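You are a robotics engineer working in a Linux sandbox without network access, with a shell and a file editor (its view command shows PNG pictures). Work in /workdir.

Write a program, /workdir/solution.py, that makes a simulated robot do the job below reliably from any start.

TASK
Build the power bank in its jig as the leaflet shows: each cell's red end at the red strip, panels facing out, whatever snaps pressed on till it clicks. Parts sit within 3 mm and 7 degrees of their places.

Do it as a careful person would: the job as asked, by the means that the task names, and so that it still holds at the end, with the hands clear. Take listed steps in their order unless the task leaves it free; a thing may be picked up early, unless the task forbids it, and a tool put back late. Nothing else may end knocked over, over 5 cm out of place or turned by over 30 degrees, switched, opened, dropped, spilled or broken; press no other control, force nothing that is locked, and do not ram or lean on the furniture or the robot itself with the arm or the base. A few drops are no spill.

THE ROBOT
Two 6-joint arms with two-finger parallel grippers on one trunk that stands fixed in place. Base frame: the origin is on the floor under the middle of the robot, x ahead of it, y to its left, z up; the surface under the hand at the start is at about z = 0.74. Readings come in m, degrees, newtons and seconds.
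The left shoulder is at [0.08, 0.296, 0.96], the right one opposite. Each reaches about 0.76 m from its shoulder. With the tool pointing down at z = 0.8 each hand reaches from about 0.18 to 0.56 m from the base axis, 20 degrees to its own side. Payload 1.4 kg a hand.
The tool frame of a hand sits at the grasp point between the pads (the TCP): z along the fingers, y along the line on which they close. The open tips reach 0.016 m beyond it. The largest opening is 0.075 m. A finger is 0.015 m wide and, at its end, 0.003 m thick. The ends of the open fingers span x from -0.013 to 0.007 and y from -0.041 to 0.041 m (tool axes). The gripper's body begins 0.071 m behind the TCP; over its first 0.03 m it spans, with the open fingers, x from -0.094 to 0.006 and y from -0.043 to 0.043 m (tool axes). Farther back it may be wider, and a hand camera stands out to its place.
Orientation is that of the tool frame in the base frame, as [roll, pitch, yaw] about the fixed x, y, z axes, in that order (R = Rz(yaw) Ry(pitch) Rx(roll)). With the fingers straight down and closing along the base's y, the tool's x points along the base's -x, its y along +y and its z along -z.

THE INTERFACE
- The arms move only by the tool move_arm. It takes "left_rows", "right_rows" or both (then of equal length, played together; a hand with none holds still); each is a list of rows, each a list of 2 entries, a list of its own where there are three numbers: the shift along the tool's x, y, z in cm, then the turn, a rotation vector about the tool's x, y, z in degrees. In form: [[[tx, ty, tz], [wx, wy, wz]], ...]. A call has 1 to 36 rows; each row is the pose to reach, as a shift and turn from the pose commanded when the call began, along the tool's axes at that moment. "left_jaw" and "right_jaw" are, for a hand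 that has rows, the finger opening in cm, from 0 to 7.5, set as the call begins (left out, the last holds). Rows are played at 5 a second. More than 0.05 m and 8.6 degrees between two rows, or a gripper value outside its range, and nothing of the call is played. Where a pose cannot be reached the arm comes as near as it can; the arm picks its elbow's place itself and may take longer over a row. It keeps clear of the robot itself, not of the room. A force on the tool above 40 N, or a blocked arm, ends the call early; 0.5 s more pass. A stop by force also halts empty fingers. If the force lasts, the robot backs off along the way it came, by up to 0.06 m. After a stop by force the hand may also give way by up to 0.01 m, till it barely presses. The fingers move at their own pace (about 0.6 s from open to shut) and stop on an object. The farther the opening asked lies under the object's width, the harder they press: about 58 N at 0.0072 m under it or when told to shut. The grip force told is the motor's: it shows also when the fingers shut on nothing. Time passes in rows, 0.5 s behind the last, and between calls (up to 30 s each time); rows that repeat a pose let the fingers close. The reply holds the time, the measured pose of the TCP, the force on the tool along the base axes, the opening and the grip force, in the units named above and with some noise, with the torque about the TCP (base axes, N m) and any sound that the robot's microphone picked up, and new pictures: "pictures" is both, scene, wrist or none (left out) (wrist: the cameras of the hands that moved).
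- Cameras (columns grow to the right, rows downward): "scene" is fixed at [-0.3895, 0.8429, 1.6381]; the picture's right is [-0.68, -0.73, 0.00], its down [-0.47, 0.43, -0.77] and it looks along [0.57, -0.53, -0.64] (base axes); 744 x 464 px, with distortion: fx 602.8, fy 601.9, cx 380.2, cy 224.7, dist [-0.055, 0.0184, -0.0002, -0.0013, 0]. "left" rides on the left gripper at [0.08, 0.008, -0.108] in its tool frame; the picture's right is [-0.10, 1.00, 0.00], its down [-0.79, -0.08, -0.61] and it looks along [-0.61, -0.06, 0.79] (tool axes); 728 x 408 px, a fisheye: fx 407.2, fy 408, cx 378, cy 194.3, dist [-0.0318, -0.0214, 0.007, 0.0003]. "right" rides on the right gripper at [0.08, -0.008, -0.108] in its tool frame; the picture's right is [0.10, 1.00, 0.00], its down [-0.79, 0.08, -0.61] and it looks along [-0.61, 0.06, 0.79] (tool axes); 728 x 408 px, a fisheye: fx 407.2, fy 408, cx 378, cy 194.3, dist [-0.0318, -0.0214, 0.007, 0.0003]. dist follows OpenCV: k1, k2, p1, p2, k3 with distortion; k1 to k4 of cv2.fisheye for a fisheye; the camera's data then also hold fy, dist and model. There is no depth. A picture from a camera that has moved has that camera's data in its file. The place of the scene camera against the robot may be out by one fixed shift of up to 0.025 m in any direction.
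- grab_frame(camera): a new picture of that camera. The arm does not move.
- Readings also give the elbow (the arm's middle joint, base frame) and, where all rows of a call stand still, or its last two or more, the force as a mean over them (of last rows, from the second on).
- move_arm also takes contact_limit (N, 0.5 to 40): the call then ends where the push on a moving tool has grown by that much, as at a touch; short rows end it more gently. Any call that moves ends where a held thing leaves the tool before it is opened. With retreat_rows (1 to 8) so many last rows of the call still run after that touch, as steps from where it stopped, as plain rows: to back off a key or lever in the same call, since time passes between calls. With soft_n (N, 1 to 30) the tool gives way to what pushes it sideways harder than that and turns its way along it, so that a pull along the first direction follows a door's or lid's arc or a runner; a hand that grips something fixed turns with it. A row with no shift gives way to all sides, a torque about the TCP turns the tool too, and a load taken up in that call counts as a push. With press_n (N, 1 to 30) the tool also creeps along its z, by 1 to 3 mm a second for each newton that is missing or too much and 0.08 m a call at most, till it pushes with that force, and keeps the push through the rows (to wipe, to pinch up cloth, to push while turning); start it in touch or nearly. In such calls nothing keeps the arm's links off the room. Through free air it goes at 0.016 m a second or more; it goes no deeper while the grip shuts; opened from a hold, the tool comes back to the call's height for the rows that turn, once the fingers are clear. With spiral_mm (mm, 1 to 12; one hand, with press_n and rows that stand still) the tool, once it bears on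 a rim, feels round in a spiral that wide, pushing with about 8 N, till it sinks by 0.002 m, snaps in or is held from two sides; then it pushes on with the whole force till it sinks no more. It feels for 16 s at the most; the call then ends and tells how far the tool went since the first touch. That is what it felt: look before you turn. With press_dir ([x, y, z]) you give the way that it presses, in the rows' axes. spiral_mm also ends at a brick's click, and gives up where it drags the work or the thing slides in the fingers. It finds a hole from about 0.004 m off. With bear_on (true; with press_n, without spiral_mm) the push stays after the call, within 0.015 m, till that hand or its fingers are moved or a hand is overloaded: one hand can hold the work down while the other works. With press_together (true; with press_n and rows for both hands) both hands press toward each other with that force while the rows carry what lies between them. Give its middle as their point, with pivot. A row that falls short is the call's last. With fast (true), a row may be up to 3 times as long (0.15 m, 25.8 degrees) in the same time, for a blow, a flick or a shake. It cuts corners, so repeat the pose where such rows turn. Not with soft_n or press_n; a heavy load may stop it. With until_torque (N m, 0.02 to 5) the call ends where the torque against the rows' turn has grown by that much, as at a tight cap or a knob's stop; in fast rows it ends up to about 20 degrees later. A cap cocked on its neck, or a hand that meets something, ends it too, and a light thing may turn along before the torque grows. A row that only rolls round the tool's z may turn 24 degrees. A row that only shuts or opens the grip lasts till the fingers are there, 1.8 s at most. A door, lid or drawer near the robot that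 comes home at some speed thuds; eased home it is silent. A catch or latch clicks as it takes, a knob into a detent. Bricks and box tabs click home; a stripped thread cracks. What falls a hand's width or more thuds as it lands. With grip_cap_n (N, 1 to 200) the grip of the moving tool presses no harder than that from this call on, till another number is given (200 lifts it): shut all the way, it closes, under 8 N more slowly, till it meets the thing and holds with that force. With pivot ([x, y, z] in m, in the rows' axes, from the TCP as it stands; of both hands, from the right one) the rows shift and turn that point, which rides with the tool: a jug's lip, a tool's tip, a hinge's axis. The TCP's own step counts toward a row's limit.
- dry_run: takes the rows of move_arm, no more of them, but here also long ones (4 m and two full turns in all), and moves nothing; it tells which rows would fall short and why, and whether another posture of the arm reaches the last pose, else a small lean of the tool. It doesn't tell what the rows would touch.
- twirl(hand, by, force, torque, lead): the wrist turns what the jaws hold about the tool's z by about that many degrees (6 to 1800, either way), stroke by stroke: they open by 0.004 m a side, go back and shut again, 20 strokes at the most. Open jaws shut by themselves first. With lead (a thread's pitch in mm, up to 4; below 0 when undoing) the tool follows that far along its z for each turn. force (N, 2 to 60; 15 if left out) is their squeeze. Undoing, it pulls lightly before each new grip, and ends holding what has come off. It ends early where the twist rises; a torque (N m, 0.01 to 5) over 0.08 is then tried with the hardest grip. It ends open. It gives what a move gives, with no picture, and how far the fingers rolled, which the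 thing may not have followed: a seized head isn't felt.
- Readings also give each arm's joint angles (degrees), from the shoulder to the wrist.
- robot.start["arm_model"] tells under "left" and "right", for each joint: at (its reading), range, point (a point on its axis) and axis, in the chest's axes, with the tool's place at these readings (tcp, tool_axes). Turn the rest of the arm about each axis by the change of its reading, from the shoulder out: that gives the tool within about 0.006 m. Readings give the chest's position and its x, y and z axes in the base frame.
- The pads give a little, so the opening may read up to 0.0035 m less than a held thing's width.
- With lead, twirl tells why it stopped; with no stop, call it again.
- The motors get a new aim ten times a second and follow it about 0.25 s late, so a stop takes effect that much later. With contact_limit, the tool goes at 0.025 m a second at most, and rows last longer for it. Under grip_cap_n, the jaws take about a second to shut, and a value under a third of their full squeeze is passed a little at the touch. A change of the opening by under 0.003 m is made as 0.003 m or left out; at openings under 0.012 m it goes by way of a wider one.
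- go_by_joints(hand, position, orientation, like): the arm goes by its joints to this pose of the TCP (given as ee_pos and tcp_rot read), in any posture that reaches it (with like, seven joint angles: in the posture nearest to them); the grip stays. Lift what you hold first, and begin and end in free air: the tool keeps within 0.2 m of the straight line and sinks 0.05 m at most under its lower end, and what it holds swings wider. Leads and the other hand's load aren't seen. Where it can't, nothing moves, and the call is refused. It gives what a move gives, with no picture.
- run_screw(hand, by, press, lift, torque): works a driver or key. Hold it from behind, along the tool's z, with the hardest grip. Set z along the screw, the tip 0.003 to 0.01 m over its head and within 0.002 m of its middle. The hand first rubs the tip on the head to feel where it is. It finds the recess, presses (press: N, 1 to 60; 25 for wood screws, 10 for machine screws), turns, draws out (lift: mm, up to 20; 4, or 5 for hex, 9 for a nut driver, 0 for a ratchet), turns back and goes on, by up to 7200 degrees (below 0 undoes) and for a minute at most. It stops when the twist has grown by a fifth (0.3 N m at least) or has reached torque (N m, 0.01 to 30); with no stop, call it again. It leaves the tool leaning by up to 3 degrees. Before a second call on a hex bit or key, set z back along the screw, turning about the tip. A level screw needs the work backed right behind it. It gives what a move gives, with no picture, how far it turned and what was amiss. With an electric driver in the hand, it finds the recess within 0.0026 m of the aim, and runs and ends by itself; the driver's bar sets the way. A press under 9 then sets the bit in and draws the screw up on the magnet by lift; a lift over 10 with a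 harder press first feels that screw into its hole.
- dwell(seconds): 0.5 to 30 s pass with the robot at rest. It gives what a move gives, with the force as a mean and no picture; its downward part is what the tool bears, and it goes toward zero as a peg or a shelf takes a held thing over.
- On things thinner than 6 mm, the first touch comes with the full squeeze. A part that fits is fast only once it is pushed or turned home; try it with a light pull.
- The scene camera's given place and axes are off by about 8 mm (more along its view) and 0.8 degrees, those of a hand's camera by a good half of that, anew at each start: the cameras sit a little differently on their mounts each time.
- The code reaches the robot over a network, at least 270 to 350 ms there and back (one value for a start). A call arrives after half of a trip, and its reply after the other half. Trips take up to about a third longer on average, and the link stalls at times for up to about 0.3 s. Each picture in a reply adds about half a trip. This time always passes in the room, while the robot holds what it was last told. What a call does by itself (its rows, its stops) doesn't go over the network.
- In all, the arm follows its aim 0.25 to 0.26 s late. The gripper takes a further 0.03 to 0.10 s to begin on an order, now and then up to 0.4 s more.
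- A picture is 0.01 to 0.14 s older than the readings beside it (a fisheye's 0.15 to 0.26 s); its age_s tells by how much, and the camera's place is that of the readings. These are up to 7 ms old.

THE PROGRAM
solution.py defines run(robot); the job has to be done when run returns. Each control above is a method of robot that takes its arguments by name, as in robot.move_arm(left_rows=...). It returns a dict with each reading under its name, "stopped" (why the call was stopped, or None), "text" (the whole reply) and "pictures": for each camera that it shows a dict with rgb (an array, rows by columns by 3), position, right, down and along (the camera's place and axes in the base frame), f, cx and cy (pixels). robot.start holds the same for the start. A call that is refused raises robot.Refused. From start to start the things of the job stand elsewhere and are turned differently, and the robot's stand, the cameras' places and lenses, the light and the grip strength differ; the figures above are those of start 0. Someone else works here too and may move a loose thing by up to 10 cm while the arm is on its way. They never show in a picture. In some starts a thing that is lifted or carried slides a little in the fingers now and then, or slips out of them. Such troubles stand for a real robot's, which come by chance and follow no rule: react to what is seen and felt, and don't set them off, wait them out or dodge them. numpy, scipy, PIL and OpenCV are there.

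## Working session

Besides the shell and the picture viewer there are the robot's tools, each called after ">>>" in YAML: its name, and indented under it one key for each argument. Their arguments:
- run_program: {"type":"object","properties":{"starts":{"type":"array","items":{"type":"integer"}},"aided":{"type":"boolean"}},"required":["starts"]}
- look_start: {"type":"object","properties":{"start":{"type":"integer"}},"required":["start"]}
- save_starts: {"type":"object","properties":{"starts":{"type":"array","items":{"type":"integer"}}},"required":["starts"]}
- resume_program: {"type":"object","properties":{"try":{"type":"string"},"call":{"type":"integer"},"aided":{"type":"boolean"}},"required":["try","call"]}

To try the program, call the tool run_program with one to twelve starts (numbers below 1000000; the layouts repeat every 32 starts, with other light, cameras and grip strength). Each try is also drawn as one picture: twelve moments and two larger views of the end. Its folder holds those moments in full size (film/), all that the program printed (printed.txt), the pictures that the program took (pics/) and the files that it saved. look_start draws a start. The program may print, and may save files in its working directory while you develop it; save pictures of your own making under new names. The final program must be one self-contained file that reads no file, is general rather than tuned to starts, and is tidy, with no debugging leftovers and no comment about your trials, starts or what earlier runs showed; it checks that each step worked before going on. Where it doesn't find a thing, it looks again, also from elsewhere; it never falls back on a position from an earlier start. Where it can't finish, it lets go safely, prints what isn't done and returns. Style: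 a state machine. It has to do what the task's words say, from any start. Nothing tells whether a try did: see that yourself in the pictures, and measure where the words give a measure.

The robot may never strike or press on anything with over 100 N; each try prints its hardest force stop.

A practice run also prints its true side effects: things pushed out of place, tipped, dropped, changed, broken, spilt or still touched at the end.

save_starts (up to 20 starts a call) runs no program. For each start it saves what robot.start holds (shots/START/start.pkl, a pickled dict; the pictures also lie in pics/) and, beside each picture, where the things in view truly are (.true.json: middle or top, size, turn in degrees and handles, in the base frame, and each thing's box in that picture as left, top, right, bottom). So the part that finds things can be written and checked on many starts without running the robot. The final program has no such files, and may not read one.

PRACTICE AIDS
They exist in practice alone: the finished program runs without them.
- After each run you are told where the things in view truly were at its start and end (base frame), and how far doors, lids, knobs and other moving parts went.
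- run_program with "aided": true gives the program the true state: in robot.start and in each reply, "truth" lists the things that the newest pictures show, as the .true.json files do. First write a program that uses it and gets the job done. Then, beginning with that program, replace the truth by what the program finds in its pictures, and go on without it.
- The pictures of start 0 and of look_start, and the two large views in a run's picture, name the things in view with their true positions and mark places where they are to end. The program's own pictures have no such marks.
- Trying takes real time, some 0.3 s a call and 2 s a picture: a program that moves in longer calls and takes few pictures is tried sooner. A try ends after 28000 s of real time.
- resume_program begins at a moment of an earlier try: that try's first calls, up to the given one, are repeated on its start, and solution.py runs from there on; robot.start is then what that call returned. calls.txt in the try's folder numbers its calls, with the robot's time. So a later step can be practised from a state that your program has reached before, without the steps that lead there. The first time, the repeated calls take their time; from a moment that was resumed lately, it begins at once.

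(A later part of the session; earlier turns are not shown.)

>>> run_program:
  starts: [1,2,3,5,6,8,9,11,20,21]
  aided: true

```text
start 1: the program ran to its end; ended at 733 s after 379 calls; force stops 0; side effects: none; picture: runs/026_start1/film.png
truly, at the start (base frame, m): black contact strip middle [0.533, 0.4, 0.757], turned -90.0 degrees; red contact strip middle [0.579, 0.4, 0.757], turned -90.0 degrees; white lamp panel middle [0.326, -0.162, 0.76], turned -68.0 degrees; orange port panel middle [0.344, -0.209, 0.76], turned -68.0 degrees; green circuit board middle [0.368, -0.269, 0.761], turned -68.0 degrees; green cell middle [0.534, 0.631, 0.749], turned -112.0 degrees; green cell middle [0.459, 0.472, 0.758], turned -90.0 degrees; green cell middle [0.405, 0.424, 0.755], turned 95.0 degrees; green cell middle [0.245, 0.233, 0.749], turned -32.0 degrees; green cell middle [0.459, 0.328, 0.758], turned -90.0 degrees; green cell middle [0.449, 0.242, 0.751], turned -105.0 degrees; charge display middle [0.344, -0.237, 0.755], turned -66.0 degrees; yellow cell bar middle [0.44, -0.246, 0.758], turned -68.0 degrees; yellow cell bar middle [0.484, -0.229, 0.758], turned -68.0 degrees; power bank lid middle [0.615, 0.125, 0.762], turned -94.0 degrees; red lamp button middle [0.36, -0.039, 0.745], turned 41.0 degrees
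truly, at the end (base frame, m): white lamp panel middle [0.472, 0.194, 0.761], turned -90.0 degrees; orange port panel middle [0.472, -0.014, 0.761], turned -90.0 degrees; green cell middle [0.534, 0.631, 0.749], turned -112.0 degrees; green cell middle [0.245, 0.233, 0.749], turned -32.0 degrees; green cell middle [0.459, 0.328, 0.758], turned -90.0 degrees; green cell middle [0.449, 0.242, 0.751], turned -105.0 degrees; charge display middle [0.344, -0.237, 0.755], turned -66.0 degrees; yellow cell bar middle [0.484, -0.229, 0.758], turned -68.0 degrees; power bank lid middle [0.471, 0.09, 0.782], turned -90.0 degrees; red lamp button middle [0.472, 0.168, 0.783], turned 44.0 degrees; cell board middle [0.513, 0.4, 0.747], turned -90.0 degrees; kit board middle [0.42, -0.254, 0.748], turned -68.0 degrees
The power bank is built.

start 2: the program ran to its end; ended at 819 s after 413 calls; force stops 0; side effects: none; picture: runs/026_start2/film.png
truly, at the start (base frame, m): black contact strip middle [0.54, 0.352, 0.757], turned -91.0 degrees; red contact strip middle [0.586, 0.351, 0.757], turned -91.0 degrees; white lamp panel middle [0.537, -0.148, 0.76], turned -105.0 degrees; orange port panel middle [0.524, -0.196, 0.76], turned -105.0 degrees; green circuit board middle [0.506, -0.259, 0.761], turned -105.0 degrees; green cell middle [0.494, 0.558, 0.749], turned 0.0 degrees; green cell middle [0.265, 0.402, 0.749], turned 97.0 degrees; green cell middle [0.358, 0.4, 0.749], turned 162.0 degrees; green cell middle [0.49, 0.35, 0.757], turned -122.0 degrees; green cell middle [0.329, 0.306, 0.749], turned 125.0 degrees; green cell middle [0.421, 0.172, 0.749], turned -92.0 degrees; charge display middle [0.543, -0.408, 0.755], turned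 -7.0 degrees; yellow cell bar middle [0.578, -0.283, 0.758], turned -105.0 degrees; yellow cell bar middle [0.624, -0.296, 0.758], turned -105.0 degrees; power bank lid middle [0.598, 0.048, 0.762], turned -86.0 degrees; red lamp button middle [0.655, -0.328, 0.747], turned 75.0 degrees
truly, at the end (base frame, m): orange port panel middle [0.472, -0.064, 0.761], turned -90.0 degrees; green cell middle [0.494, 0.558, 0.749], turned 0.0 degrees; green cell middle [0.265, 0.402, 0.749], turned 97.0 degrees; green cell middle [0.358, 0.4, 0.749], turned 162.0 degrees; green cell middle [0.49, 0.35, 0.757], turned -122.0 degrees; green cell middle [0.329, 0.306, 0.749], turned 125.0 degrees; green cell middle [0.421, 0.172, 0.749], turned -92.0 degrees; charge display middle [0.541, -0.406, 0.755], turned -5.0 degrees; yellow cell bar middle [0.574, -0.28, 0.758], turned -105.0 degrees; power bank lid middle [0.472, 0.039, 0.782], turned -90.0 degrees; red lamp button middle [0.461, 0.103, 0.785], turned 144.0 degrees; cell board middle [0.52, 0.352, 0.747], turned -91.0 degrees
Not done: button

start 3: the program ran to its end; ended at 817 s after 404 calls; force stops 0; side effects: none; picture: runs/026_start3/film.png
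truly, at the start (base frame, m): black contact strip middle [0.483, 0.3, 0.757], turned -90.0 degrees; red contact strip middle [0.529, 0.3, 0.757], turned -90.0 degrees; white lamp panel middle [0.448, -0.23, 0.76], turned -96.0 degrees; orange port panel middle [0.443, -0.28, 0.76], turned -96.0 degrees; green circuit board middle [0.436, -0.344, 0.761], turned -96.0 degrees; green cell middle [0.35, 0.509, 0.749], turned -149.0 degrees; green cell middle [0.306, 0.373, 0.749], turned 71.0 degrees; green cell middle [0.409, 0.324, 0.758], turned -90.0 degrees; green cell middle [0.364, 0.251, 0.756], turned -100.0 degrees; green cell middle [0.409, 0.228, 0.758], turned -90.0 degrees; green cell middle [0.433, 0.177, 0.76], turned 136.0 degrees; charge display middle [0.301, -0.354, 0.747], turned 71.0 degrees; yellow cell bar middle [0.51, -0.357, 0.758], turned -96.0 degrees; yellow cell bar middle [0.558, -0.362, 0.758], turned -96.0 degrees; power bank lid middle [0.591, -0.005, 0.762], turned -90.0 degrees; red lamp button middle [0.53, -0.159, 0.745], turned -11.0 degrees
truly, at the end (base frame, m): white lamp panel middle [0.423, 0.094, 0.761], turned -90.0 degrees; orange port panel middle [0.423, -0.113, 0.761], turned -90.0 degrees; green cell middle [0.35, 0.509, 0.749], turned -149.0 degrees; green cell middle [0.306, 0.373, 0.749], turned 71.0 degrees; green cell middle [0.409, 0.324, 0.758], turned -90.0 degrees; green cell middle [0.364, 0.251, 0.756], turned -100.0 degrees; green cell middle [0.409, 0.228, 0.758], turned -90.0 degrees; green cell middle [0.433, 0.177, 0.76], turned 136.0 degrees; charge display middle [0.301, -0.354, 0.747], turned 71.0 degrees; yellow cell bar middle [0.558, -0.363, 0.758], turned -96.0 degrees; power bank lid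 middle [0.423, -0.009, 0.782], turned -90.0 degrees; red lamp button middle [0.423, 0.069, 0.783], turned -157.0 degrees; kit board middle [0.489, -0.356, 0.748], turned -96.0 degrees; cell board middle [0.463, 0.3, 0.747], turned -90.0 degrees
The power bank is built.

start 5: the program ran to its end; ended at 794 s after 390 calls; force stops 0; side effects: none; picture: runs/026_start5/film.png
truly, at the start (base frame, m): black contact strip middle [0.516, 0.381, 0.757], turned -90.0 degrees; red contact strip middle [0.562, 0.38, 0.757], turned -90.0 degrees; white lamp panel middle [0.453, -0.185, 0.76], turned -87.0 degrees; orange port panel middle [0.456, -0.235, 0.76], turned -87.0 degrees; green circuit board middle [0.459, -0.3, 0.761], turned -87.0 degrees; green cell middle [0.455, 0.532, 0.755], turned -13.0 degrees; green cell middle [0.304, 0.356, 0.749], turned 3.0 degrees; green cell middle [0.442, 0.405, 0.758], turned -90.0 degrees; green cell middle [0.395, 0.381, 0.756], turned 108.0 degrees; green cell middle [0.419, 0.264, 0.76], turned 167.0 degrees; green cell middle [0.278, 0.165, 0.749], turned -163.0 degrees; charge display middle [0.354, -0.188, 0.747], turned 150.0 degrees; yellow cell bar middle [0.534, -0.301, 0.758], turned -87.0 degrees; yellow cell bar middle [0.582, -0.299, 0.758], turned -87.0 degrees; power bank lid middle [0.59, 0.09, 0.762], turned -72.0 degrees; red lamp button middle [0.497, -0.406, 0.753], turned 85.0 degrees
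truly, at the end (base frame, m): white lamp panel middle [0.421, 0.143, 0.761], turned -90.0 degrees; orange port panel middle [0.422, -0.064, 0.761], turned -90.0 degrees; green cell middle [0.455, 0.532, 0.755], turned -13.0 degrees; green cell middle [0.443, 0.405, 0.758], turned -90.0 degrees; green cell middle [0.419, 0.264, 0.76], turned 167.0 degrees; green cell middle [0.278, 0.165, 0.749], turned -163.0 degrees; charge display middle [0.354, -0.188, 0.747], turned 150.0 degrees; yellow cell bar middle [0.582, -0.299, 0.758], turned -87.0 degrees; power bank lid middle [0.422, 0.039, 0.782], turned -90.0 degrees; red lamp button middle [0.421, 0.118, 0.785], turned 71.0 degrees; cell board middle [0.496, 0.381, 0.747], turned -90.0 degrees; kit board middle [0.513, -0.302, 0.748], turned -87.0 degrees
The power bank is built.

start 6: the program ran to its end; ended at 787 s after 388 calls; force stops 0; side effects: none; picture: runs/026_start6/film.png
truly, at the start (base frame, m): black contact strip middle [0.586, 0.35, 0.757], turned -92.0 degrees; red contact strip middle [0.632, 0.349, 0.757], turned -92.0 degrees; white lamp panel middle [0.498, -0.176, 0.76], turned -89.0 degrees; orange port panel middle [0.499, -0.226, 0.76], turned -89.0 degrees; green circuit board middle [0.5, -0.291, 0.761], turned -89.0 degrees; green cell middle [0.588, 0.572, 0.749], turned 121.0 degrees; green cell middle [0.515, 0.425, 0.758], turned -92.0 degrees; green cell middle [0.513, 0.377, 0.758], turned -92.0 degrees; green cell middle [0.511, 0.329, 0.758], turned -92.0 degrees; green cell middle [0.543, 0.268, 0.758], turned 135.0 degrees; green cell middle [0.477, 0.19, 0.749], turned 53.0 degrees; charge display middle [0.305, -0.068, 0.747], turned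 56.0 degrees; yellow cell bar middle [0.575, -0.294, 0.758], turned -89.0 degrees; yellow cell bar middle [0.623, -0.294, 0.758], turned -89.0 degrees; power bank lid middle [0.719, 0.061, 0.762], turned 86.0 degrees; red lamp button middle [0.592, -0.164, 0.753], turned 152.0 degrees
truly, at the end (base frame, m): black contact strip middle [0.488, 0.057, 0.758], turned -90.0 degrees; red contact strip middle [0.558, 0.058, 0.758], turned 90.0 degrees; white lamp panel middle [0.523, 0.143, 0.762], turned -90.0 degrees; orange port panel middle [0.523, -0.064, 0.761], turned -90.0 degrees; green circuit board middle [0.523, -0.04, 0.758], turned -89.0 degrees; green cell middle [0.588, 0.572, 0.749], turned 121.0 degrees; green cell middle [0.516, 0.425, 0.758], turned -92.0 degrees; green cell middle [0.515, 0.377, 0.758], turned -92.0 degrees; green cell middle [0.513, 0.329, 0.758], turned -92.0 degrees; green cell middle [0.544, 0.268, 0.758], turned 135.0 degrees; green cell middle [0.477, 0.19, 0.749], turned 53.0 degrees; charge display middle [0.305, -0.068, 0.747], turned 56.0 degrees; yellow cell bar middle [0.568, -0.288, 0.758], turned -89.0 degrees; yellow cell bar middle [0.507, 0.058, 0.77], turned 90.0 degrees; power bank lid middle [0.251, 0.285, 0.761], turned -91.0 degrees; red lamp button middle [0.585, -0.157, 0.753], turned 152.0 degrees
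Not done: lid, button

start 8: the program ran to its end; ended at 791 s after 408 calls; force stops 0; side effects: none; picture: runs/026_start8/film.png
truly, at the start (base frame, m): black contact strip middle [0.558, 0.403, 0.757], turned -101.0 degrees; red contact strip middle [0.603, 0.394, 0.757], turned -101.0 degrees; white lamp panel middle [0.492, -0.066, 0.76], turned -89.0 degrees; orange port panel middle [0.493, -0.116, 0.76], turned -89.0 degrees; green circuit board middle [0.494, -0.181, 0.761], turned -89.0 degrees; green cell middle [0.56, 0.575, 0.753], turned 14.0 degrees; green cell middle [0.334, 0.42, 0.749], turned 42.0 degrees; green cell middle [0.466, 0.454, 0.76], turned -128.0 degrees; green cell middle [0.481, 0.394, 0.758], turned -101.0 degrees; green cell middle [0.222, 0.274, 0.749], turned 53.0 degrees; green cell middle [0.35, 0.298, 0.749], turned -67.0 degrees; charge display middle [0.436, -0.428, 0.747], turned -42.0 degrees; yellow cell bar middle [0.569, -0.185, 0.758], turned -89.0 degrees; yellow cell bar middle [0.617, -0.184, 0.758], turned -89.0 degrees; power bank lid middle [0.593, 0.112, 0.762], turned -96.0 degrees; red lamp button middle [0.39, -0.114, 0.745], turned 158.0 degrees
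truly, at the end (base frame, m): white lamp panel middle [0.423, 0.193, 0.761], turned -90.0 degrees; orange port panel middle [0.423, -0.015, 0.761], turned -90.0 degrees; green cell middle [0.56, 0.575, 0.753], turned 14.0 degrees; green cell middle [0.334, 0.42, 0.749], turned 42.0 degrees; green cell middle [0.466, 0.454, 0.76], turned -128.0 degrees; green cell middle [0.481, 0.394, 0.758], turned -101.0 degrees; green cell middle [0.222, 0.274, 0.749], turned 53.0 degrees; green cell middle [0.35, 0.298, 0.749], turned -67.0 degrees; charge display middle [0.436, -0.428, 0.747], turned -42.0 degrees; yellow cell bar middle [0.617, -0.184, 0.758], turned -89.0 degrees; power bank lid middle [0.423, 0.089, 0.782], turned -90.0 degrees; red lamp button middle [0.423, 0.167, 0.783], turned 16.0 degrees; cell board middle [0.538, 0.407, 0.747], turned -101.0 degrees
The power bank is built.

start 9: the program ran to its end; ended at 842 s after 403 calls; force stops 0; side effects: none; picture: runs/026_start9/film.png
truly, at the start (base frame, m): black contact strip middle [0.668, 0.361, 0.757], turned -93.0 degrees; red contact strip middle [0.714, 0.359, 0.757], turned -93.0 degrees; white lamp panel middle [0.464, -0.121, 0.76], turned -96.0 degrees; orange port panel middle [0.46, -0.171, 0.76], turned -96.0 degrees; green circuit board middle [0.453, -0.235, 0.761], turned -96.0 degrees; green cell middle [0.393, 0.461, 0.749], turned -160.0 degrees; green cell middle [0.618, 0.425, 0.76], turned -29.0 degrees; green cell middle [0.294, 0.346, 0.749], turned -171.0 degrees; green cell middle [0.593, 0.341, 0.758], turned -93.0 degrees; green cell middle [0.522, 0.303, 0.753], turned 73.0 degrees; green cell middle [0.4, 0.222, 0.749], turned -96.0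 degrees; charge display middle [0.396, -0.428, 0.747], turned 147.0 degrees; yellow cell bar middle [0.527, -0.248, 0.758], turned -96.0 degrees; yellow cell bar middle [0.575, -0.252, 0.758], turned -96.0 degrees; power bank lid middle [0.678, 0.078, 0.762], turned 105.0 degrees; red lamp button middle [0.658, -0.164, 0.745], turned 139.0 degrees
truly, at the end (base frame, m): white lamp panel middle [0.521, 0.143, 0.761], turned -90.0 degrees; orange port panel middle [0.521, -0.064, 0.761], turned -90.0 degrees; green cell middle [0.393, 0.461, 0.749], turned -160.0 degrees; green cell middle [0.61, 0.424, 0.76], turned -31.0 degrees; green cell middle [0.294, 0.346, 0.749], turned -171.0 degrees; green cell middle [0.583, 0.341, 0.758], turned -94.0 degrees; green cell middle [0.521, 0.302, 0.754], turned 70.0 degrees; green cell middle [0.4, 0.222, 0.749], turned -96.0 degrees; charge display middle [0.396, -0.428, 0.747], turned 147.0 degrees; yellow cell bar middle [0.527, -0.249, 0.758], turned -95.0 degrees; power bank lid middle [0.521, 0.039, 0.782], turned -90.0 degrees; red lamp button middle [0.521, 0.117, 0.783], turned 151.0 degrees
The power bank is built.

start 11: the program ran to its end; ended at 294 s after 133 calls; force stops 0; side effects: none; picture: runs/026_start11/film.png
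truly, at the start (base frame, m): black contact strip middle [0.596, 0.415, 0.757], turned -71.0 degrees; red contact strip middle [0.64, 0.43, 0.757], turned -71.0 degrees; white lamp panel middle [0.459, -0.1, 0.76], turned -90.0 degrees; orange port panel middle [0.459, -0.15, 0.76], turned -90.0 degrees; green circuit board middle [0.459, -0.215, 0.761], turned -90.0 degrees; green cell middle [0.525, 0.545, 0.756], turned 33.0 degrees; green cell middle [0.503, 0.46, 0.758], turned -71.0 degrees; green cell middle [0.296, 0.38, 0.749], turned 29.0 degrees; green cell middle [0.534, 0.369, 0.758], turned -71.0 degrees; green cell middle [0.549, 0.324, 0.758], turned -71.0 degrees; green cell middle [0.352, 0.19, 0.749], turned 13.0 degrees; charge display middle [0.339, -0.144, 0.747], turned 72.0 degrees; yellow cell bar middle [0.534, -0.22, 0.758], turned -90.0 degrees; yellow cell bar middle [0.582, -0.22, 0.758], turned -90.0 degrees; power bank lid middle [0.641, 0.078, 0.762], turned -103.0 degrees; red lamp button middle [0.713, -0.293, 0.745], turned 173.0 degrees
truly, at the end (base frame, m): black contact strip middle [0.595, 0.415, 0.757], turned -71.0 degrees; red contact strip middle [0.298, 0.009, 0.749], turned 90.0 degrees; white lamp panel middle [0.459, -0.1, 0.76], turned -90.0 degrees; orange port panel middle [0.459, -0.15, 0.76], turned -90.0 degrees; green circuit board middle [0.459, -0.215, 0.761], turned -90.0 degrees; green cell middle [0.566, 0.571, 0.754], turned 40.0 degrees; green cell middle [0.501, 0.459, 0.758], turned -71.0 degrees; green cell middle [0.296, 0.38, 0.749], turned 29.0 degrees; green cell middle [0.532, 0.368, 0.758], turned -71.0 degrees; green cell middle [0.547, 0.323, 0.758], turned -71.0 degrees; green cell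 middle [0.352, 0.19, 0.749], turned 13.0 degrees; charge display middle [0.339, -0.144, 0.747], turned 72.0 degrees; yellow cell bar middle [0.534, -0.22, 0.758], turned -90.0 degrees; yellow cell bar middle [0.582, -0.22, 0.758], turned -90.0 degrees; power bank lid middle [0.641, 0.078, 0.762], turned -103.0 degrees; red lamp button middle [0.713, -0.293, 0.745], turned 173.0 degrees
Not done: red strip, black strip, circuit board, lamp panel, port panel, bar, lid, button

start 20: the program ran to its end; ended at 732 s after 380 calls; force stops 0; side effects: none; picture: runs/026_start20/film.png
truly, at the start (base frame, m): black contact strip middle [0.583, 0.4, 0.757], turned -90.0 degrees; red contact strip middle [0.629, 0.4, 0.757], turned -90.0 degrees; white lamp panel middle [0.509, -0.1, 0.76], turned -90.0 degrees; orange port panel middle [0.509, -0.15, 0.76], turned -90.0 degrees; green circuit board middle [0.509, -0.215, 0.761], turned -90.0 degrees; green cell middle [0.49, 0.606, 0.749], turned -73.0 degrees; green cell middle [0.509, 0.472, 0.758], turned -90.0 degrees; green cell middle [0.369, 0.354, 0.749], turned -26.0 degrees; green cell middle [0.509, 0.376, 0.758], turned -90.0 degrees; green cell middle [0.32, 0.24, 0.749], turned 15.0 degrees; green cell middle [0.411, 0.225, 0.749], turned 44.0 degrees; charge display middle [0.396, -0.189, 0.747], turned -112.0 degrees; yellow cell bar middle [0.584, -0.22, 0.758], turned -90.0 degrees; yellow cell bar middle [0.632, -0.22, 0.758], turned -90.0 degrees; power bank lid middle [0.662, 0.082, 0.762], turned -116.0 degrees; red lamp button middle [0.483, -0.412, 0.745], turned 77.0 degrees
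truly, at the end (base frame, m): white lamp panel middle [0.522, 0.194, 0.761], turned -90.0 degrees; orange port panel middle [0.523, -0.013, 0.761], turned -90.0 degrees; green cell middle [0.49, 0.606, 0.749], turned -73.0 degrees; green cell middle [0.508, 0.472, 0.758], turned -90.0 degrees; green cell middle [0.369, 0.354, 0.749], turned -26.0 degrees; green cell middle [0.508, 0.376, 0.758], turned -90.0 degrees; green cell middle [0.32, 0.24, 0.749], turned 15.0 degrees; green cell middle [0.411, 0.225, 0.749], turned 44.0 degrees; charge display middle [0.396, -0.189, 0.747], turned -112.0 degrees; yellow cell bar middle [0.632, -0.22, 0.758], turned -90.0 degrees; power bank lid middle [0.522, 0.091, 0.782], turned -90.0 degrees; red lamp button middle [0.522, 0.169, 0.783], turned 48.0 degrees; cell board middle [0.563, 0.4, 0.747], turned -90.0 degrees
The power bank is built.

start 21: the program ran to its end; ended at 371 s after 194 calls; force stops 0; side effects: none; picture: runs/026_start21/film.png
truly, at the start (base frame, m): black contact strip middle [0.591, 0.406, 0.757], turned -91.0 degrees; red contact strip middle [0.637, 0.405, 0.757], turned -91.0 degrees; white lamp panel middle [0.459, -0.148, 0.76], turned -95.0 degrees; orange port panel middle [0.455, -0.197, 0.76], turned -95.0 degrees; green circuit board middle [0.449, -0.262, 0.761], turned -95.0 degrees; green cell middle [0.429, 0.483, 0.749], turned 56.0 degrees; green cell middle [0.279, 0.456, 0.749], turned 12.0 degrees; green cell middle [0.528, 0.439, 0.76], turned 103.0 degrees; green cell middle [0.417, 0.232, 0.749], turned 138.0 degrees; green cell middle [0.459, 0.292, 0.754], turned 85.0 degrees; green cell middle [0.5, 0.251, 0.749], turned 86.0 degrees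; charge display middle [0.571, -0.092, 0.747], turned 61.0 degrees; yellow cell bar middle [0.524, -0.274, 0.758], turned -95.0 degrees; yellow cell bar middle [0.572, -0.278, 0.758], turned -95.0 degrees; power bank lid middle [0.739, 0.043, 0.762], turned -92.0 degrees; red lamp button middle [0.352, 0.125, 0.745], turned 81.0 degrees
truly, at the end (base frame, m): black contact strip middle [0.486, 0.106, 0.758], turned -90.0 degrees; red contact strip middle [0.555, 0.106, 0.758], turned 90.0 degrees; white lamp panel middle [0.459, -0.148, 0.76], turned -95.0 degrees; orange port panel middle [0.455, -0.197, 0.76], turned -95.0 degrees; green circuit board middle [0.36, -0.006, 0.745], turned -70.0 degrees; green cell middle [0.525, 0.438, 0.76], turned 104.0 degrees; green cell middle [0.417, 0.232, 0.749], turned 138.0 degrees; green cell middle [0.5, 0.251, 0.749], turned 86.0 degrees; charge display middle [0.571, -0.092, 0.747], turned 61.0 degrees; yellow cell bar middle [0.524, -0.274, 0.758], turned -95.0 degrees; yellow cell bar middle [0.572, -0.278, 0.758], turned -95.0 degrees; power bank lid middle [0.739, 0.043, 0.762], turned -92.0 degrees; red lamp button middle [0.352, 0.125, 0.745], turned 81.0 degrees; cell board middle [0.569, 0.406, 0.747], turned -91.0 degrees; kit board middle [0.503, -0.272, 0.748], turned -95.0 degrees
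Not done: circuit board, lamp panel, port panel, bar, lid, button
```

```bash
cd /workdir; sed -i "s/o+='<'+' '.join(w\[2:\])+'>\\\\n   '/o+='<'+' '.join(w[6:])+'> '/" tt.py; python3 tt.py 026_start{1,2,3,5,6,8,9,11,20,21} | cut -c1-260
```

```text
== 026_start1
[24] overview 469.6 90.0 740.0 trays 2 missing [] 42s
[26]red_str l c0.6 r5 p0: 0.5,-4.3,10.1/9.7 ~7~-2.2,-1.6,3.6/2.4 IN <506 110 761 y90 t0> -0.5,-4.7,9.7/9.4 ~8~2.6,-0.3,3.2/2.4 IN see0.66[-0.6 0.4 3.7] done t=157
[73]black_s l c0.5 r0 p0: -0.5,3.1,6.8/7.1 ~2~2.4,1.9,1.7/1.6 IN <436 106 760 y90 t1> 1.1,6.2,8.2/9.2 ~8~2.5,-0.9,3.2/3.0 IN see0.60[0.4 -0.7 1.5] done t=231
[115]circuit r c0.9 r0 p14: 2.7,-1.7,4.0/3.8 ~8~-1.1,2.3,-0.1/-0.3 IN <474 9 759 y-90 t2> 0.2,1.4,-0.6/-0.4 ~0.3,1.5,-0.6/-0.5 IN see0.48[-0.1 0.7 -0.1] done t=312
[159]lamp_pa l c0.3 r-10 p0: 1.4,2.5,10.3/10.5 ~6~0.6,-1.1,0.9/-0.1 IN <474 193 762 y-90 t1> 0.4,0.8,8.6/8.8 ~2~-0.8,0.0,0.6/-0.3 IN see0.83[-0.0 -1.0 2.7] done t=392
[202]port_pa r c0.4 r0 p7: -1.6,1.6,10.3/10.5 ~3~1.3,-3.3,4.2/3.7 IN <471 -14 765 y-90 t0> -1.7,1.9,10.7 ~3~0.6,-1.0,4.2/4.2 IN ~2~see0.53[1.2 -0.2 -0.1] done t=463
[240]bar r c1.3 r0 p28: -2.3,3.8,2.7/1.6 ~4~1.8,1.2,0.7/-0.2 IN <456 107 772 y91 t0> -0.7,3.3,2.6/1.8 ~5~-1.7,0.8,0.0/0.1 IN open t=539
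s SNAP bar [288]lid l c0.8 r-15 p-7: m? m? 0.3,0.1,1.1/-1.2 ~-0.9,0.0,0.2/-1.7 IN <473 89 783 y-90 t0> m? m? 0.4,1.8,0.6/-0.4 ~-0.3,1.6,0.3/-1.1 IN s SNAP done t=634
[336]button l c0.3 r0 p0: 2.4,1.2,4.6 ~5~0.6,-3.7,1.3/1.3 IN <471 168 785 y44 t0> 2.2,-0.3,2.8 ~4~0.7,0.3,0.3/0.3 IN open t=716
s SNAP button 
== 026_start2
[25] overview 469.1 39.9 740.0 trays 2 missing [] 39s
[27]red_str l c0.7 r5 p7: -1.4,-3.1,10.3/11.1 ~3~-2.1,-2.5,3.9/4.2 IN <505 60 760 y-90 t0> -2.4,-4.8,10.9/11.1 ~7~-0.9,-0.6,5.1/5.0 IN ~2~see0.68[0.3 -0.1 0.7] done t=153
[75]black_s l c0.5 r0 p0: -0.1,3.3,5.9/6.8 ~2~2.8,0.8,2.5/2.9 IN <436 59 763 y-90 t1> 1.9,4.1,6.4/7.5 ~7~-1.1,-1.7,2.3/3.4 IN see0.55[-0.1 0.4 -1.0] see0.66[-0.3 -0.0 0.2] done t=229
[118]circuit r c0.7 r0 p0: 2.9,-3.1,5.1/4.7 ~5~0.3,-2.0,-1.0/-0.9 IN <470 -41 758 y-90 t0> 0.4,1.3,0.8/1.1 ~0.3,0.3,-1.4/-1.3 IN see0.47[-0.0 0.8 -0.3] done t=297
[155]lamp_pa l c3.5 r-20 p33: 3.3,9.2,11.6/13.1 ~3.5,8.9,12.5/13.0 OUT <483 139 773 y-90 t1> 1.2,0.9,11.3/12.0 ~2~-1.7,-2.3,4.0/2.6 IN see0.76[0.2 -1.5 1.3] done t=367
[192]port_pa r c0.3 r0 p7: -0.3,-0.0,10.9/11.4 ~3~-0.5,-2.9,3.8/3.5 IN <471 -65 764 y-90 t0> 0.6,-0.6,7.1/7.6 ~1.4,-0.2,3.9/4.0 IN ~2~see0.48[2.1 -3.3 4.3] see0.45[2.0 -2.3 1.5] done t=442
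[235]bar r c2.4 r-9 p22: -1.3,2.9,1.2/1.1 ~16~8.7,-2.2,-2.2/1.6 OUT <454 43 772 y-90 t4> -3.2,5.6,2.3/1.4 ~9~-3.2,-0.8,0.7/0.4 IN open t=548
s SNAP bar [298]lid l c1.5 r-5 p-21: m? m? -0.5,0.8,1.5/-0.7 ~-1.3,0.7,0.5/-1.3 IN <472 39 784 y-90 t1> m? m? 0.5,1.1,1.9/-0.2 ~-0.4,1.0,1.7/-0.8 IN s SNAP done t=642
[341]button r c1.7 r0 p30: 0.4,0.1,4.4 ~20~1.5,-0.3,4.4/4.4 OUT <468 114 790 y142 t95> 2.7,-1.1,1.5 ~2~4.0,0.2,0.4/0.4 IN open t=747
[400] !! stopped in row 9 (right hand): the arm was blocked (hand on something outside); the commanded pose is now the measured one
[400] ** HALTED stopped in row 9 (right hand): the arm was blocked (hand on something outside); the commanded pose is now the measured one
nosnap(r,p30) [401] ** tap -> check setbacks 1.0 true 461 103 785 y144 t90 
see0.49[-5.7 0.2 -7.7] see0.00[0.0 0.0 0.0] [408] ** check -> plan setbacks 2.0 true 461 103 785 y144 t90 
[412] ** inspect -> give_up setbacks 3.0 true 461 103 785 y144 t90 
[412] ** give_up -> finish setbacks 3.0 true 461 103 785 y144 t90 
== 026_start3
[24] overview 419.3 -10.5 740.0 trays 2 missing [] 39s
[26]red_str l c0.6 r0 p0: -1.9,-4.6,8.3/8.2 ~3~-3.2,-3.9,2.5/1.6 IN <456 9 761 y-90 t1> -1.3,-3.9,8.9/8.5 ~7~-3.6,-0.6,2.2/1.7 IN see0.64[0.2 -0.2 0.8] done t=145
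[66]black_s l c0.5 r0 p0: 0.6,3.9,7.2/8.0 ~2~1.4,-0.1,3.4/2.3 IN <386 9 762 y-90 t1> 1.2,3.9,7.4/7.7 ~6~3.1,-0.8,2.9/2.5 IN see0.52[0.0 -0.5 1.0] done t=213
[105]circuit r c0.6 r0 p0: 2.5,-2.3,4.3/4.0 ~8~-2.3,1.2,0.1/-0.2 IN <424 -90 759 y-90 t2> 1.4,0.3,4.2/4.3 ~7~-1.1,-4.1,-0.6/-0.8 IN see0.45[0.0 -0.8 -0.1] done t=303
[149]lamp_pa r c0.7 r0 p21: -1.8,-0.1,11.2/11.4 ~4~1.7,1.2,0.5/0.1 IN <422 92 761 y-90 t0> 0.0,0.1,7.3/7.6 ~1.6,0.2,3.9/3.8 IN ~2~see0.72[0.6 -0.5 0.2] done t=370
[184]port_pa r c0.3 r0 p0: -1.2,1.9,11.3/11.6 ~4~-0.4,1.2,4.9/4.7 IN <423 -114 765 y-90 t0> -0.9,1.9,11.1/11.3 ~6~0.8,0.3,1.8/1.2 IN see0.50[-0.1 -2.0 2.3] done t=442
[224]bar r c0.0 r0 p0: -1.6,3.7,2.9/2.8 ~3~-2.4,1.0,0.5/0.9 IN <407 9 772 y90 t1> -1.7,4.6,2.7/2.5 ~7~-2.4,-0.8,0.1/0.7 IN open t=521
s SNAP bar [274]lid l c1.9 r20 p20: m? m? 1.2,0.3,-0.6 ~0.5,0.3,-0.6/-1.4 IN <423 -9 783 y-90 t0> m? m? 0.5,1.1,-0.7/-1.4 ~0.3,1.5,0.0/-0.7 IN s SNAP done t=628
[319]button r c0.4 r0 p0: 0.8,-0.3,1.8 ~11~0.0,-2.6,0.7/0.7 IN <423 69 785 y-157 t1> 1.1,0.4,1.5 ~20~1.3,0.9,1.0/1.0 OUT | 0.8,0.0,4.3 ~10~0.7,0.8,0.3/0.3 IN open t=795
s SNAP button 
== 026_start5
[24] overview 420.4 39.6 740.0 trays 2 missing [] 39s
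[27]red_str l c0.5 r0 p0: 0.6,-3.3,9.9/10.7 ~5~-3.0,-1.8,4.7/5.4 IN <455 59 761 y90 t0> -0.7,-5.7,10.7/10.4 ~9~-2.5,-1.7,5.1/5.6 IN ~2~see0.66[-0.4 0.3 2.6] done t=167
[77]black_s l c0.5 r0 p0: 0.9,2.5,6.0/7.5 ~2~2.0,0.6,3.0/3.2 IN <388 59 762 y90 t1> 0.4,3.7,7.3/8.5 ~8~2.2,-1.7,4.0/3.2 IN see0.51[-0.1 -0.6 0.3] done t=249
[121]circuit r c0.6 r0 p0: -0.1,0.8,4.8/5.0 ~8~-1.8,1.8,0.5/0.4 IN <423 -40 759 y-90 t3> 1.4,1.6,4.5/4.6 ~8~-1.2,-0.8,0.3/-0.4 IN see0.47[-0.1 -0.2 -0.2] done t=344
[168]lamp_pa r c2.0 r0 p35: -2.4,1.5,9.9/10.1 ~8~1.6,-2.5,0.4/-0.5 IN <421 142 762 y-89 t1> -1.6,-0.0,10.1 ~4~1.2,-1.4,0.8/-0.2 IN see0.73[0.0 -1.0 0.9] done t=424
[211]port_pa r c0.3 r0 p0: -0.6,-0.1,10.2/10.5 ~3~0.3,-1.6,1.7/1.9 IN <421 -65 762 y-89 t0> -0.9,-0.4,11.0/11.2 ~3~1.3,-1.6,1.6/1.7 IN see0.47[1.2 -0.4 -0.3] done t=488
[248]bar r c0.2 r0 p7: -1.6,1.1,0.2 ~20~1.8,0.8,-0.7/-0.5 OUT <406 57 772 y90 t0> -1.6,2.3,2.9/2.6 ~2~0.1,0.6,1.1/0.3 IN open t=593
s SNAP bar [312]lid l c0.6 r10 p14: m? m? -0.3,0.2,0.1/-0.3 ~-0.9,-0.0,-0.0/-0.7 IN <423 40 783 y-90 t0> m? m? 0.3,-0.3,-0.7/-0.9 ~-0.2,-0.5,-0.8/-1.3 IN s SNAP done t=694
[356]button r c1.2 r0 p22: 1.5,0.6,4.8 ~3~0.6,-3.4,0.8/0.8 IN <421 117 785 y70 t0> 0.9,-0.0,4.4 ~2~1.0,1.7,0.3/0.3 IN s done t=786
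== 026_start6
[25] overview 520.6 40.1 740.0 trays 2 missing [] 45s
[27]red_str l c1.6 r15 p-14: 0.0,-4.0,11.9/11.1 ~7~-3.9,-0.5,6.2/4.6 IN <556 60 760 y90 t1> -1.3,-4.5,11.5/10.5 ~5~-2.8,-0.4,5.4/5.2 IN ~2~see0.56[0.2 0.3 0.7] done t=166
[78]black_s l c0.6 r5 p0: 0.4,3.2,6.5/6.3 ~2~0.3,1.2,2.7/1.5 IN <488 57 763 y-90 t1> 2.3,4.0,6.7/7.2 ~6~1.4,-1.3,2.9/2.5 IN see0.65[0.7 -0.7 1.2] done t=241
[117]circuit r c0.9 r0 p14: 0.5,1.0,4.2/4.3 ~8~-1.7,2.0,-0.3/-0.5 IN <523 -41 758 y-90 t0> -1.1,-0.5,0.1/0.3 ~-0.1,-0.7,-0.1/-0.2 IN see0.43[0.2 1.1 0.5] done t=321
[159]lamp_pa l c3.2 r-20 p33: 0.0,0.6,10.8/11.3 ~2~0.9,-1.6,2.4/1.3 IN <523 143 762 y-91 t1> 1.9,5.6,10.7/11.9 ~4~-2.1,-2.3,2.7/1.5 IN see0.79[-0.1 -2.3 2.3] done t=392
[195]port_pa r c0.6 r0 p14: -1.5,0.3,9.6/9.5 ~2~1.6,0.2,0.7/-0.2 IN <521 -63 762 y-89 t0> -1.4,0.6,9.0/9.1 ~2~1.0,0.3,0.2/-0.4 IN see0.48[0.1 -2.4 3.1] done t=456
[230]bar r c1.7 r10 p28: -2.4,3.6,3.0/2.8 ~3~-1.3,0.5,-0.6/0.5 IN <507 59 772 y90 t0> -1.5,2.7,2.9/2.6 ~3~-2.0,-0.9,-0.6/0.2 IN open t=532
s SNAP bar [282]lid l c10.4 r-50 p13: m? m? m? m? 1.3,1.8,18.3/19.2 ~20~1.5,-0.6,19.5/19.1 OUT <537 39 814 y-91 t89> m? m? m? m? -0.8,0.8,19.5/19.9 ~20~4.1,-1.0,21.0/20.5 OUT | m? m? m? m? [371] ** bring -> bring setbacks 2.0 true 538 38 816 y-90 t88 
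m? m? m? m? [382] ** bring -> give_up setbacks 3.0 true 539 40 814 y-91 t90 
[387] ** give_up -> finish setbacks 3.0 true 310 284 780 y-91 t91 
== 026_start8
[24] overview 420.2 89.9 740.0 trays 2 missing ['display'] 44s
[26]red_str l c0.7 r5 p-7: 0.9,-1.3,4.3 ~-0.8,-2.0,2.6/1.3 IN <456 109 760 y90 t0> -0.4,-3.2,9.0/8.5 ~6~1.5,-1.0,3.7/2.4 IN see0.68[0.3 -0.3 0.5] done t=142
[63]black_s l c0.6 r-5 p0: 1.0,4.5,7.9/8.8 ~4~2.9,1.1,3.9/4.1 IN <386 108 762 y90 t1> 0.1,4.4,8.1/8.3 ~4~2.0,-0.1,4.2/3.8 IN see0.58[-0.1 0.7 0.5] done t=215
[106]circuit r c0.6 r0 p0: 1.3,-2.3,4.7/4.4 ~7~-1.5,-2.1,-0.4/-0.4 IN <421 9 759 y-90 t2> 3.3,-1.1,4.3/4.2 ~8~-1.9,0.5,0.6/0.3 IN see0.42[0.2 0.1 0.2] done t=300
[150]lamp_pa l c0.8 r-5 p21: 1.6,4.8,10.1/11.3 ~4~-0.4,-2.7,4.7/3.6 IN <421 194 764 y-90 t1> 0.3,1.7,10.1/10.6 ~3~-0.2,-1.1,2.0/2.2 IN see0.77[-0.7 -2.3 2.3] done t=372
[188]port_pa r c0.3 r0 p7: -0.2,0.3,9.7/10.0 ~2~1.3,1.4,0.9/0.6 IN <423 -13 762 y-89 t0> 0.7,-0.3,5.6/5.9 ~1.7,-0.5,1.8/1.7 IN see0.51[0.9 -0.0 -0.6] done t=435
[227]bar r c0.8 r-5 p21: -0.8,2.7,2.5/2.1 ~4~2.4,2.1,-0.6/-1.3 IN <407 108 772 y-89 t0> 0.5,2.3,1.9/2.6 ~20~4.0,1.1,-0.6/0.1 OUT | -0.7,2.6,2.4/2.6 ~2~2.4,1.2,0.7/0.3 IN open t=560
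s SNAP bar [295]lid l c0.7 r-10 p-14: m? m? 0.5,0.9,0.7/-0.8 ~0.7,-0.1,0.2/-1.3 IN <423 89 783 y-90 t0> m? m? 1.5,2.2,1.0/-0.1 ~0.3,2.1,0.5/-0.6 IN s SNAP done t=654
[338]button l c0.3 r0 p0: 2.8,1.0,4.5 ~3~1.4,-2.0,2.2/2.2 IN <421 167 785 y16 t2> 1.2,0.2,1.3 ~20~0.9,1.7,1.0/1.0 OUT | 3.1,1.3,4.6 ~6~0.2,1.3,1.9/1.9 IN open t=774
s SNAP button 
== 026_start9
[24] overview 520.2 39.4 740.0 trays 2 missing [] 40s
[26]red_str l c3.9 r30 p-6: 0.2,-6.2,9.8/8.9 ~-2.3,-7.3,10.3/9.3 OUT <550 59 767 y90 t0> -1.7,-6.1,10.3/9.8 ~-3.1,-7.5,11.0/9.9 OUT | -0.6,-3.7,10.5/9.7 ~8~2.1,-0.5,3.7/2.6 IN see0.51[-0.8 -0.2 2.6] done t=166
[76]black_s l c1.7 r15 p0: 1.1,3.0,7.1/7.6 ~11~-1.6,-1.0,3.0/3.8 IN <486 59 762 y-90 t0> 2.4,5.5,8.1/8.3 ~8~-0.1,-1.6,3.1/2.8 IN see0.59[0.4 -0.7 0.4] done t=271
[129]circuit r c1.1 r0 p-14: 0.1,-0.9,-0.0/0.2 ~0.7,-1.0,-0.8/-0.7 IN <520 -41 758 y-90 t1> 1.0,-0.4,0.4/0.7 ~2.2,-0.5,-1.1/-1.1 IN see0.57[0.2 0.6 -0.1] done t=336
[164]lamp_pa l c1.1 r-10 p21: 1.7,3.7,9.0/9.6 ~6~0.8,-3.1,0.7/-0.4 IN <521 144 762 y-90 t1> 1.2,2.4,9.2/9.7 ~4~-1.1,-1.7,0.6/-0.4 IN see0.78[-0.9 -2.0 2.3] done t=421
[208]port_pa r c0.6 r0 p14: -0.2,-0.3,9.7/10.0 ~2~0.7,1.2,1.2/0.9 IN <522 -62 762 y-90 t0> -0.5,-0.9,6.8/7.2 ~-0.2,-1.6,3.0/3.1 IN see0.43[2.0 -3.7 3.6] see0.41[1.7 -1.5 0.9] done t=487
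[243]bar r c1.6 r0 p28: -1.6,3.5,4.4/3.9 ~5~-1.8,0.5,0.4/1.1 IN <506 59 772 y-90 t0> -0.8,2.9,3.5/3.7 ~4~2.1,0.5,1.5/1.3 IN open t=565
s SNAP bar [297]lid l c6.3 D r20 p33: [317]lid l c0.6 r0 p14: m? m? 0.8,1.2,-0.2/-0.8 ~0.5,-0.3,-0.4/-1.3 IN <521 39 783 y-90 t0> m? m? 0.4,1.1,-0.0/-1.0 ~-0.2,0.3,-1.0/-1.5 IN s SNAP done t=720
[360]button r c2.4 r0 p37: 2.2,0.4,1.5 ~5~0.8,-1.2,0.1/0.1 IN <521 117 785 y151 t2> -0.1,-0.5,2.4 ~3~1.0,-1.4,0.5/0.5 IN open t=810
s SNAP button 
== 026_start11
[24] overview 469.7 89.9 740.0 trays 2 missing [] 46s
[26]red_str l c1.5 r-15 p0: 0.8,-4.2,8.6/8.8 ~20~0.5,-0.9,7.2/6.6 OUT <507 107 765 y90 t0> -1.4,-3.8,9.1/8.4 ~20~0.8,-1.2,7.2/7.2 OUT | -2.2,-5.3,8.9/8.0 ~20~3.0,0.8,6.3/7.2 OUT | -2.0,-6.8,8.9/8.3 ~-3.2,-8.0,9.2/9.0 OUT [127] ** insert -> give_up setbacks 3.0
[132] ** give_up -> finish setbacks 3.0 true 298 9 749 y90 t0 
== 026_start20
[24] overview 519.2 89.4 740.0 trays 2 missing [] 49s
[26]red_str l c1.3 r15 p-7: 0.8,-1.8,7.2/7.4 ~2~0.4,-2.9,2.1/1.3 IN <555 109 760 y90 t0> -0.2,-5.8,9.2 ~6~2.9,-2.0,3.9/2.7 IN see0.65[-0.1 -0.1 1.0] done t=139
[64]black_s l c0.6 r5 p0: 0.2,3.7,5.3/6.5 ~3~-3.2,1.0,1.4/1.7 IN <486 109 763 y-90 t0> 0.9,4.7,6.2/6.6 ~5~-1.5,0.7,1.7/2.4 IN see0.60[0.3 0.4 -0.0] done t=204
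[101]circuit r c1.9 r0 p28: 0.5,-0.8,3.7 ~0.3,-1.4,-0.1/-0.2 IN <520 9 758 y-90 t1> 2.1,0.6,4.6/4.7 ~2~1.2,2.1,0.0/-0.1 IN see0.47[0.1 1.0 0.2] done t=268
[136]lamp_pa l c1.6 r-10 p28: 1.3,6.4,11.0/12.0 ~6~-1.0,-2.6,2.5/1.3 IN <522 193 762 y-90 t1> 1.3,3.5,10.9/11.8 ~6~0.0,-1.0,2.4/1.5 IN see0.76[0.3 -2.3 2.7] done t=352
[182]port_pa r c0.9 r0 p21: -3.4,4.0,13.3/14.3 ~4~1.0,-1.0,4.7/3.6 IN <524 -14 762 y-89 t1> -3.6,2.6,13.5/14.3 ~7~0.1,-4.2,6.9/6.4 IN ~2~see0.42[2.1 -3.2 3.2] see0.50[1.1 -0.8 0.8] done t=439
[231]bar r c2.9 r-5 p35: -2.1,3.8,3.6/3.2 ~7~-1.5,-0.2,-1.1/0.1 IN <506 109 772 y-90 t0> -0.8,4.8,3.8/3.6 ~5~-0.7,-0.7,0.2/1.6 IN open t=511
s SNAP bar [280]lid l c3.6 r30 p12: m? m? 0.3,-0.0,-0.1/-0.9 ~0.8,-0.1,-0.5/-0.9 IN <522 89 783 y-90 t0> m? m? -0.5,1.2,1.0/-0.1 ~-1.3,1.1,0.5/-0.3 IN s SNAP done t=601
[320]button r c2.7 r0 p45: m? m? 2.1,0.1,3.6 ~3.1,-1.4,0.2/0.2 IN <523 168 785 y48 t2> m? 1.1,-0.1,3.8 ~17~-1.2,-3.5,0.8/0.8 IN open t=700
s SNAP button 
== 026_start21
[24] overview 518.9 90.1 740.0 trays 2 missing ['display'] 52s
[26]red_str l c1.2 r15 p0: 0.2,-3.8,7.2/7.6 ~6~2.2,-1.7,1.0/0.9 IN <556 106 760 y90 t0> -1.5,-6.4,7.5 ~-1.2,-7.3,7.2/7.2 OUT | -1.2,-6.2,7.4/7.9 ~-1.4,-7.6,7.3/7.3 OUT | -0.7,-5.3,7.3/7.7 ~6~2.6,-1.0,1.5/1.1 IN see0.63[1.6 -0.4 4.0] done t=178
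[90]black_s l c0.6 r5 p0: 1.3,4.3,8.8/9.5 ~7~-2.5,0.3,3.5/4.4 IN <486 109 762 y-90 t0> 1.2,3.1,9.0/9.6 ~4~2.4,0.7,2.7/3.2 IN see0.69[-0.5 0.7 0.4] done t=255
[135]circuit r c2.2 r0 p-14: 2.3,-6.8,3.2/3.7 ~7.6,-15.7,-5.6/-7.0 OUT <514 8 763 y-90 t2> 5.1,-13.6,-9.0/-10.3 ~-10.2,16.1,26.9/32.8 OUT | 1.2,-4.8,2.9/3.5 ~5~3.1,-11.7,-2.7/-3.3 OUT | 1.0,-5.3,2.3/2.9 ~3~5.4,-12.3,3.6/2.9 OUT [188] ** insert -> give_up setba
[193] ** give_up -> finish setbacks 3.0 true 360 -6 745 y-70 t0 
```

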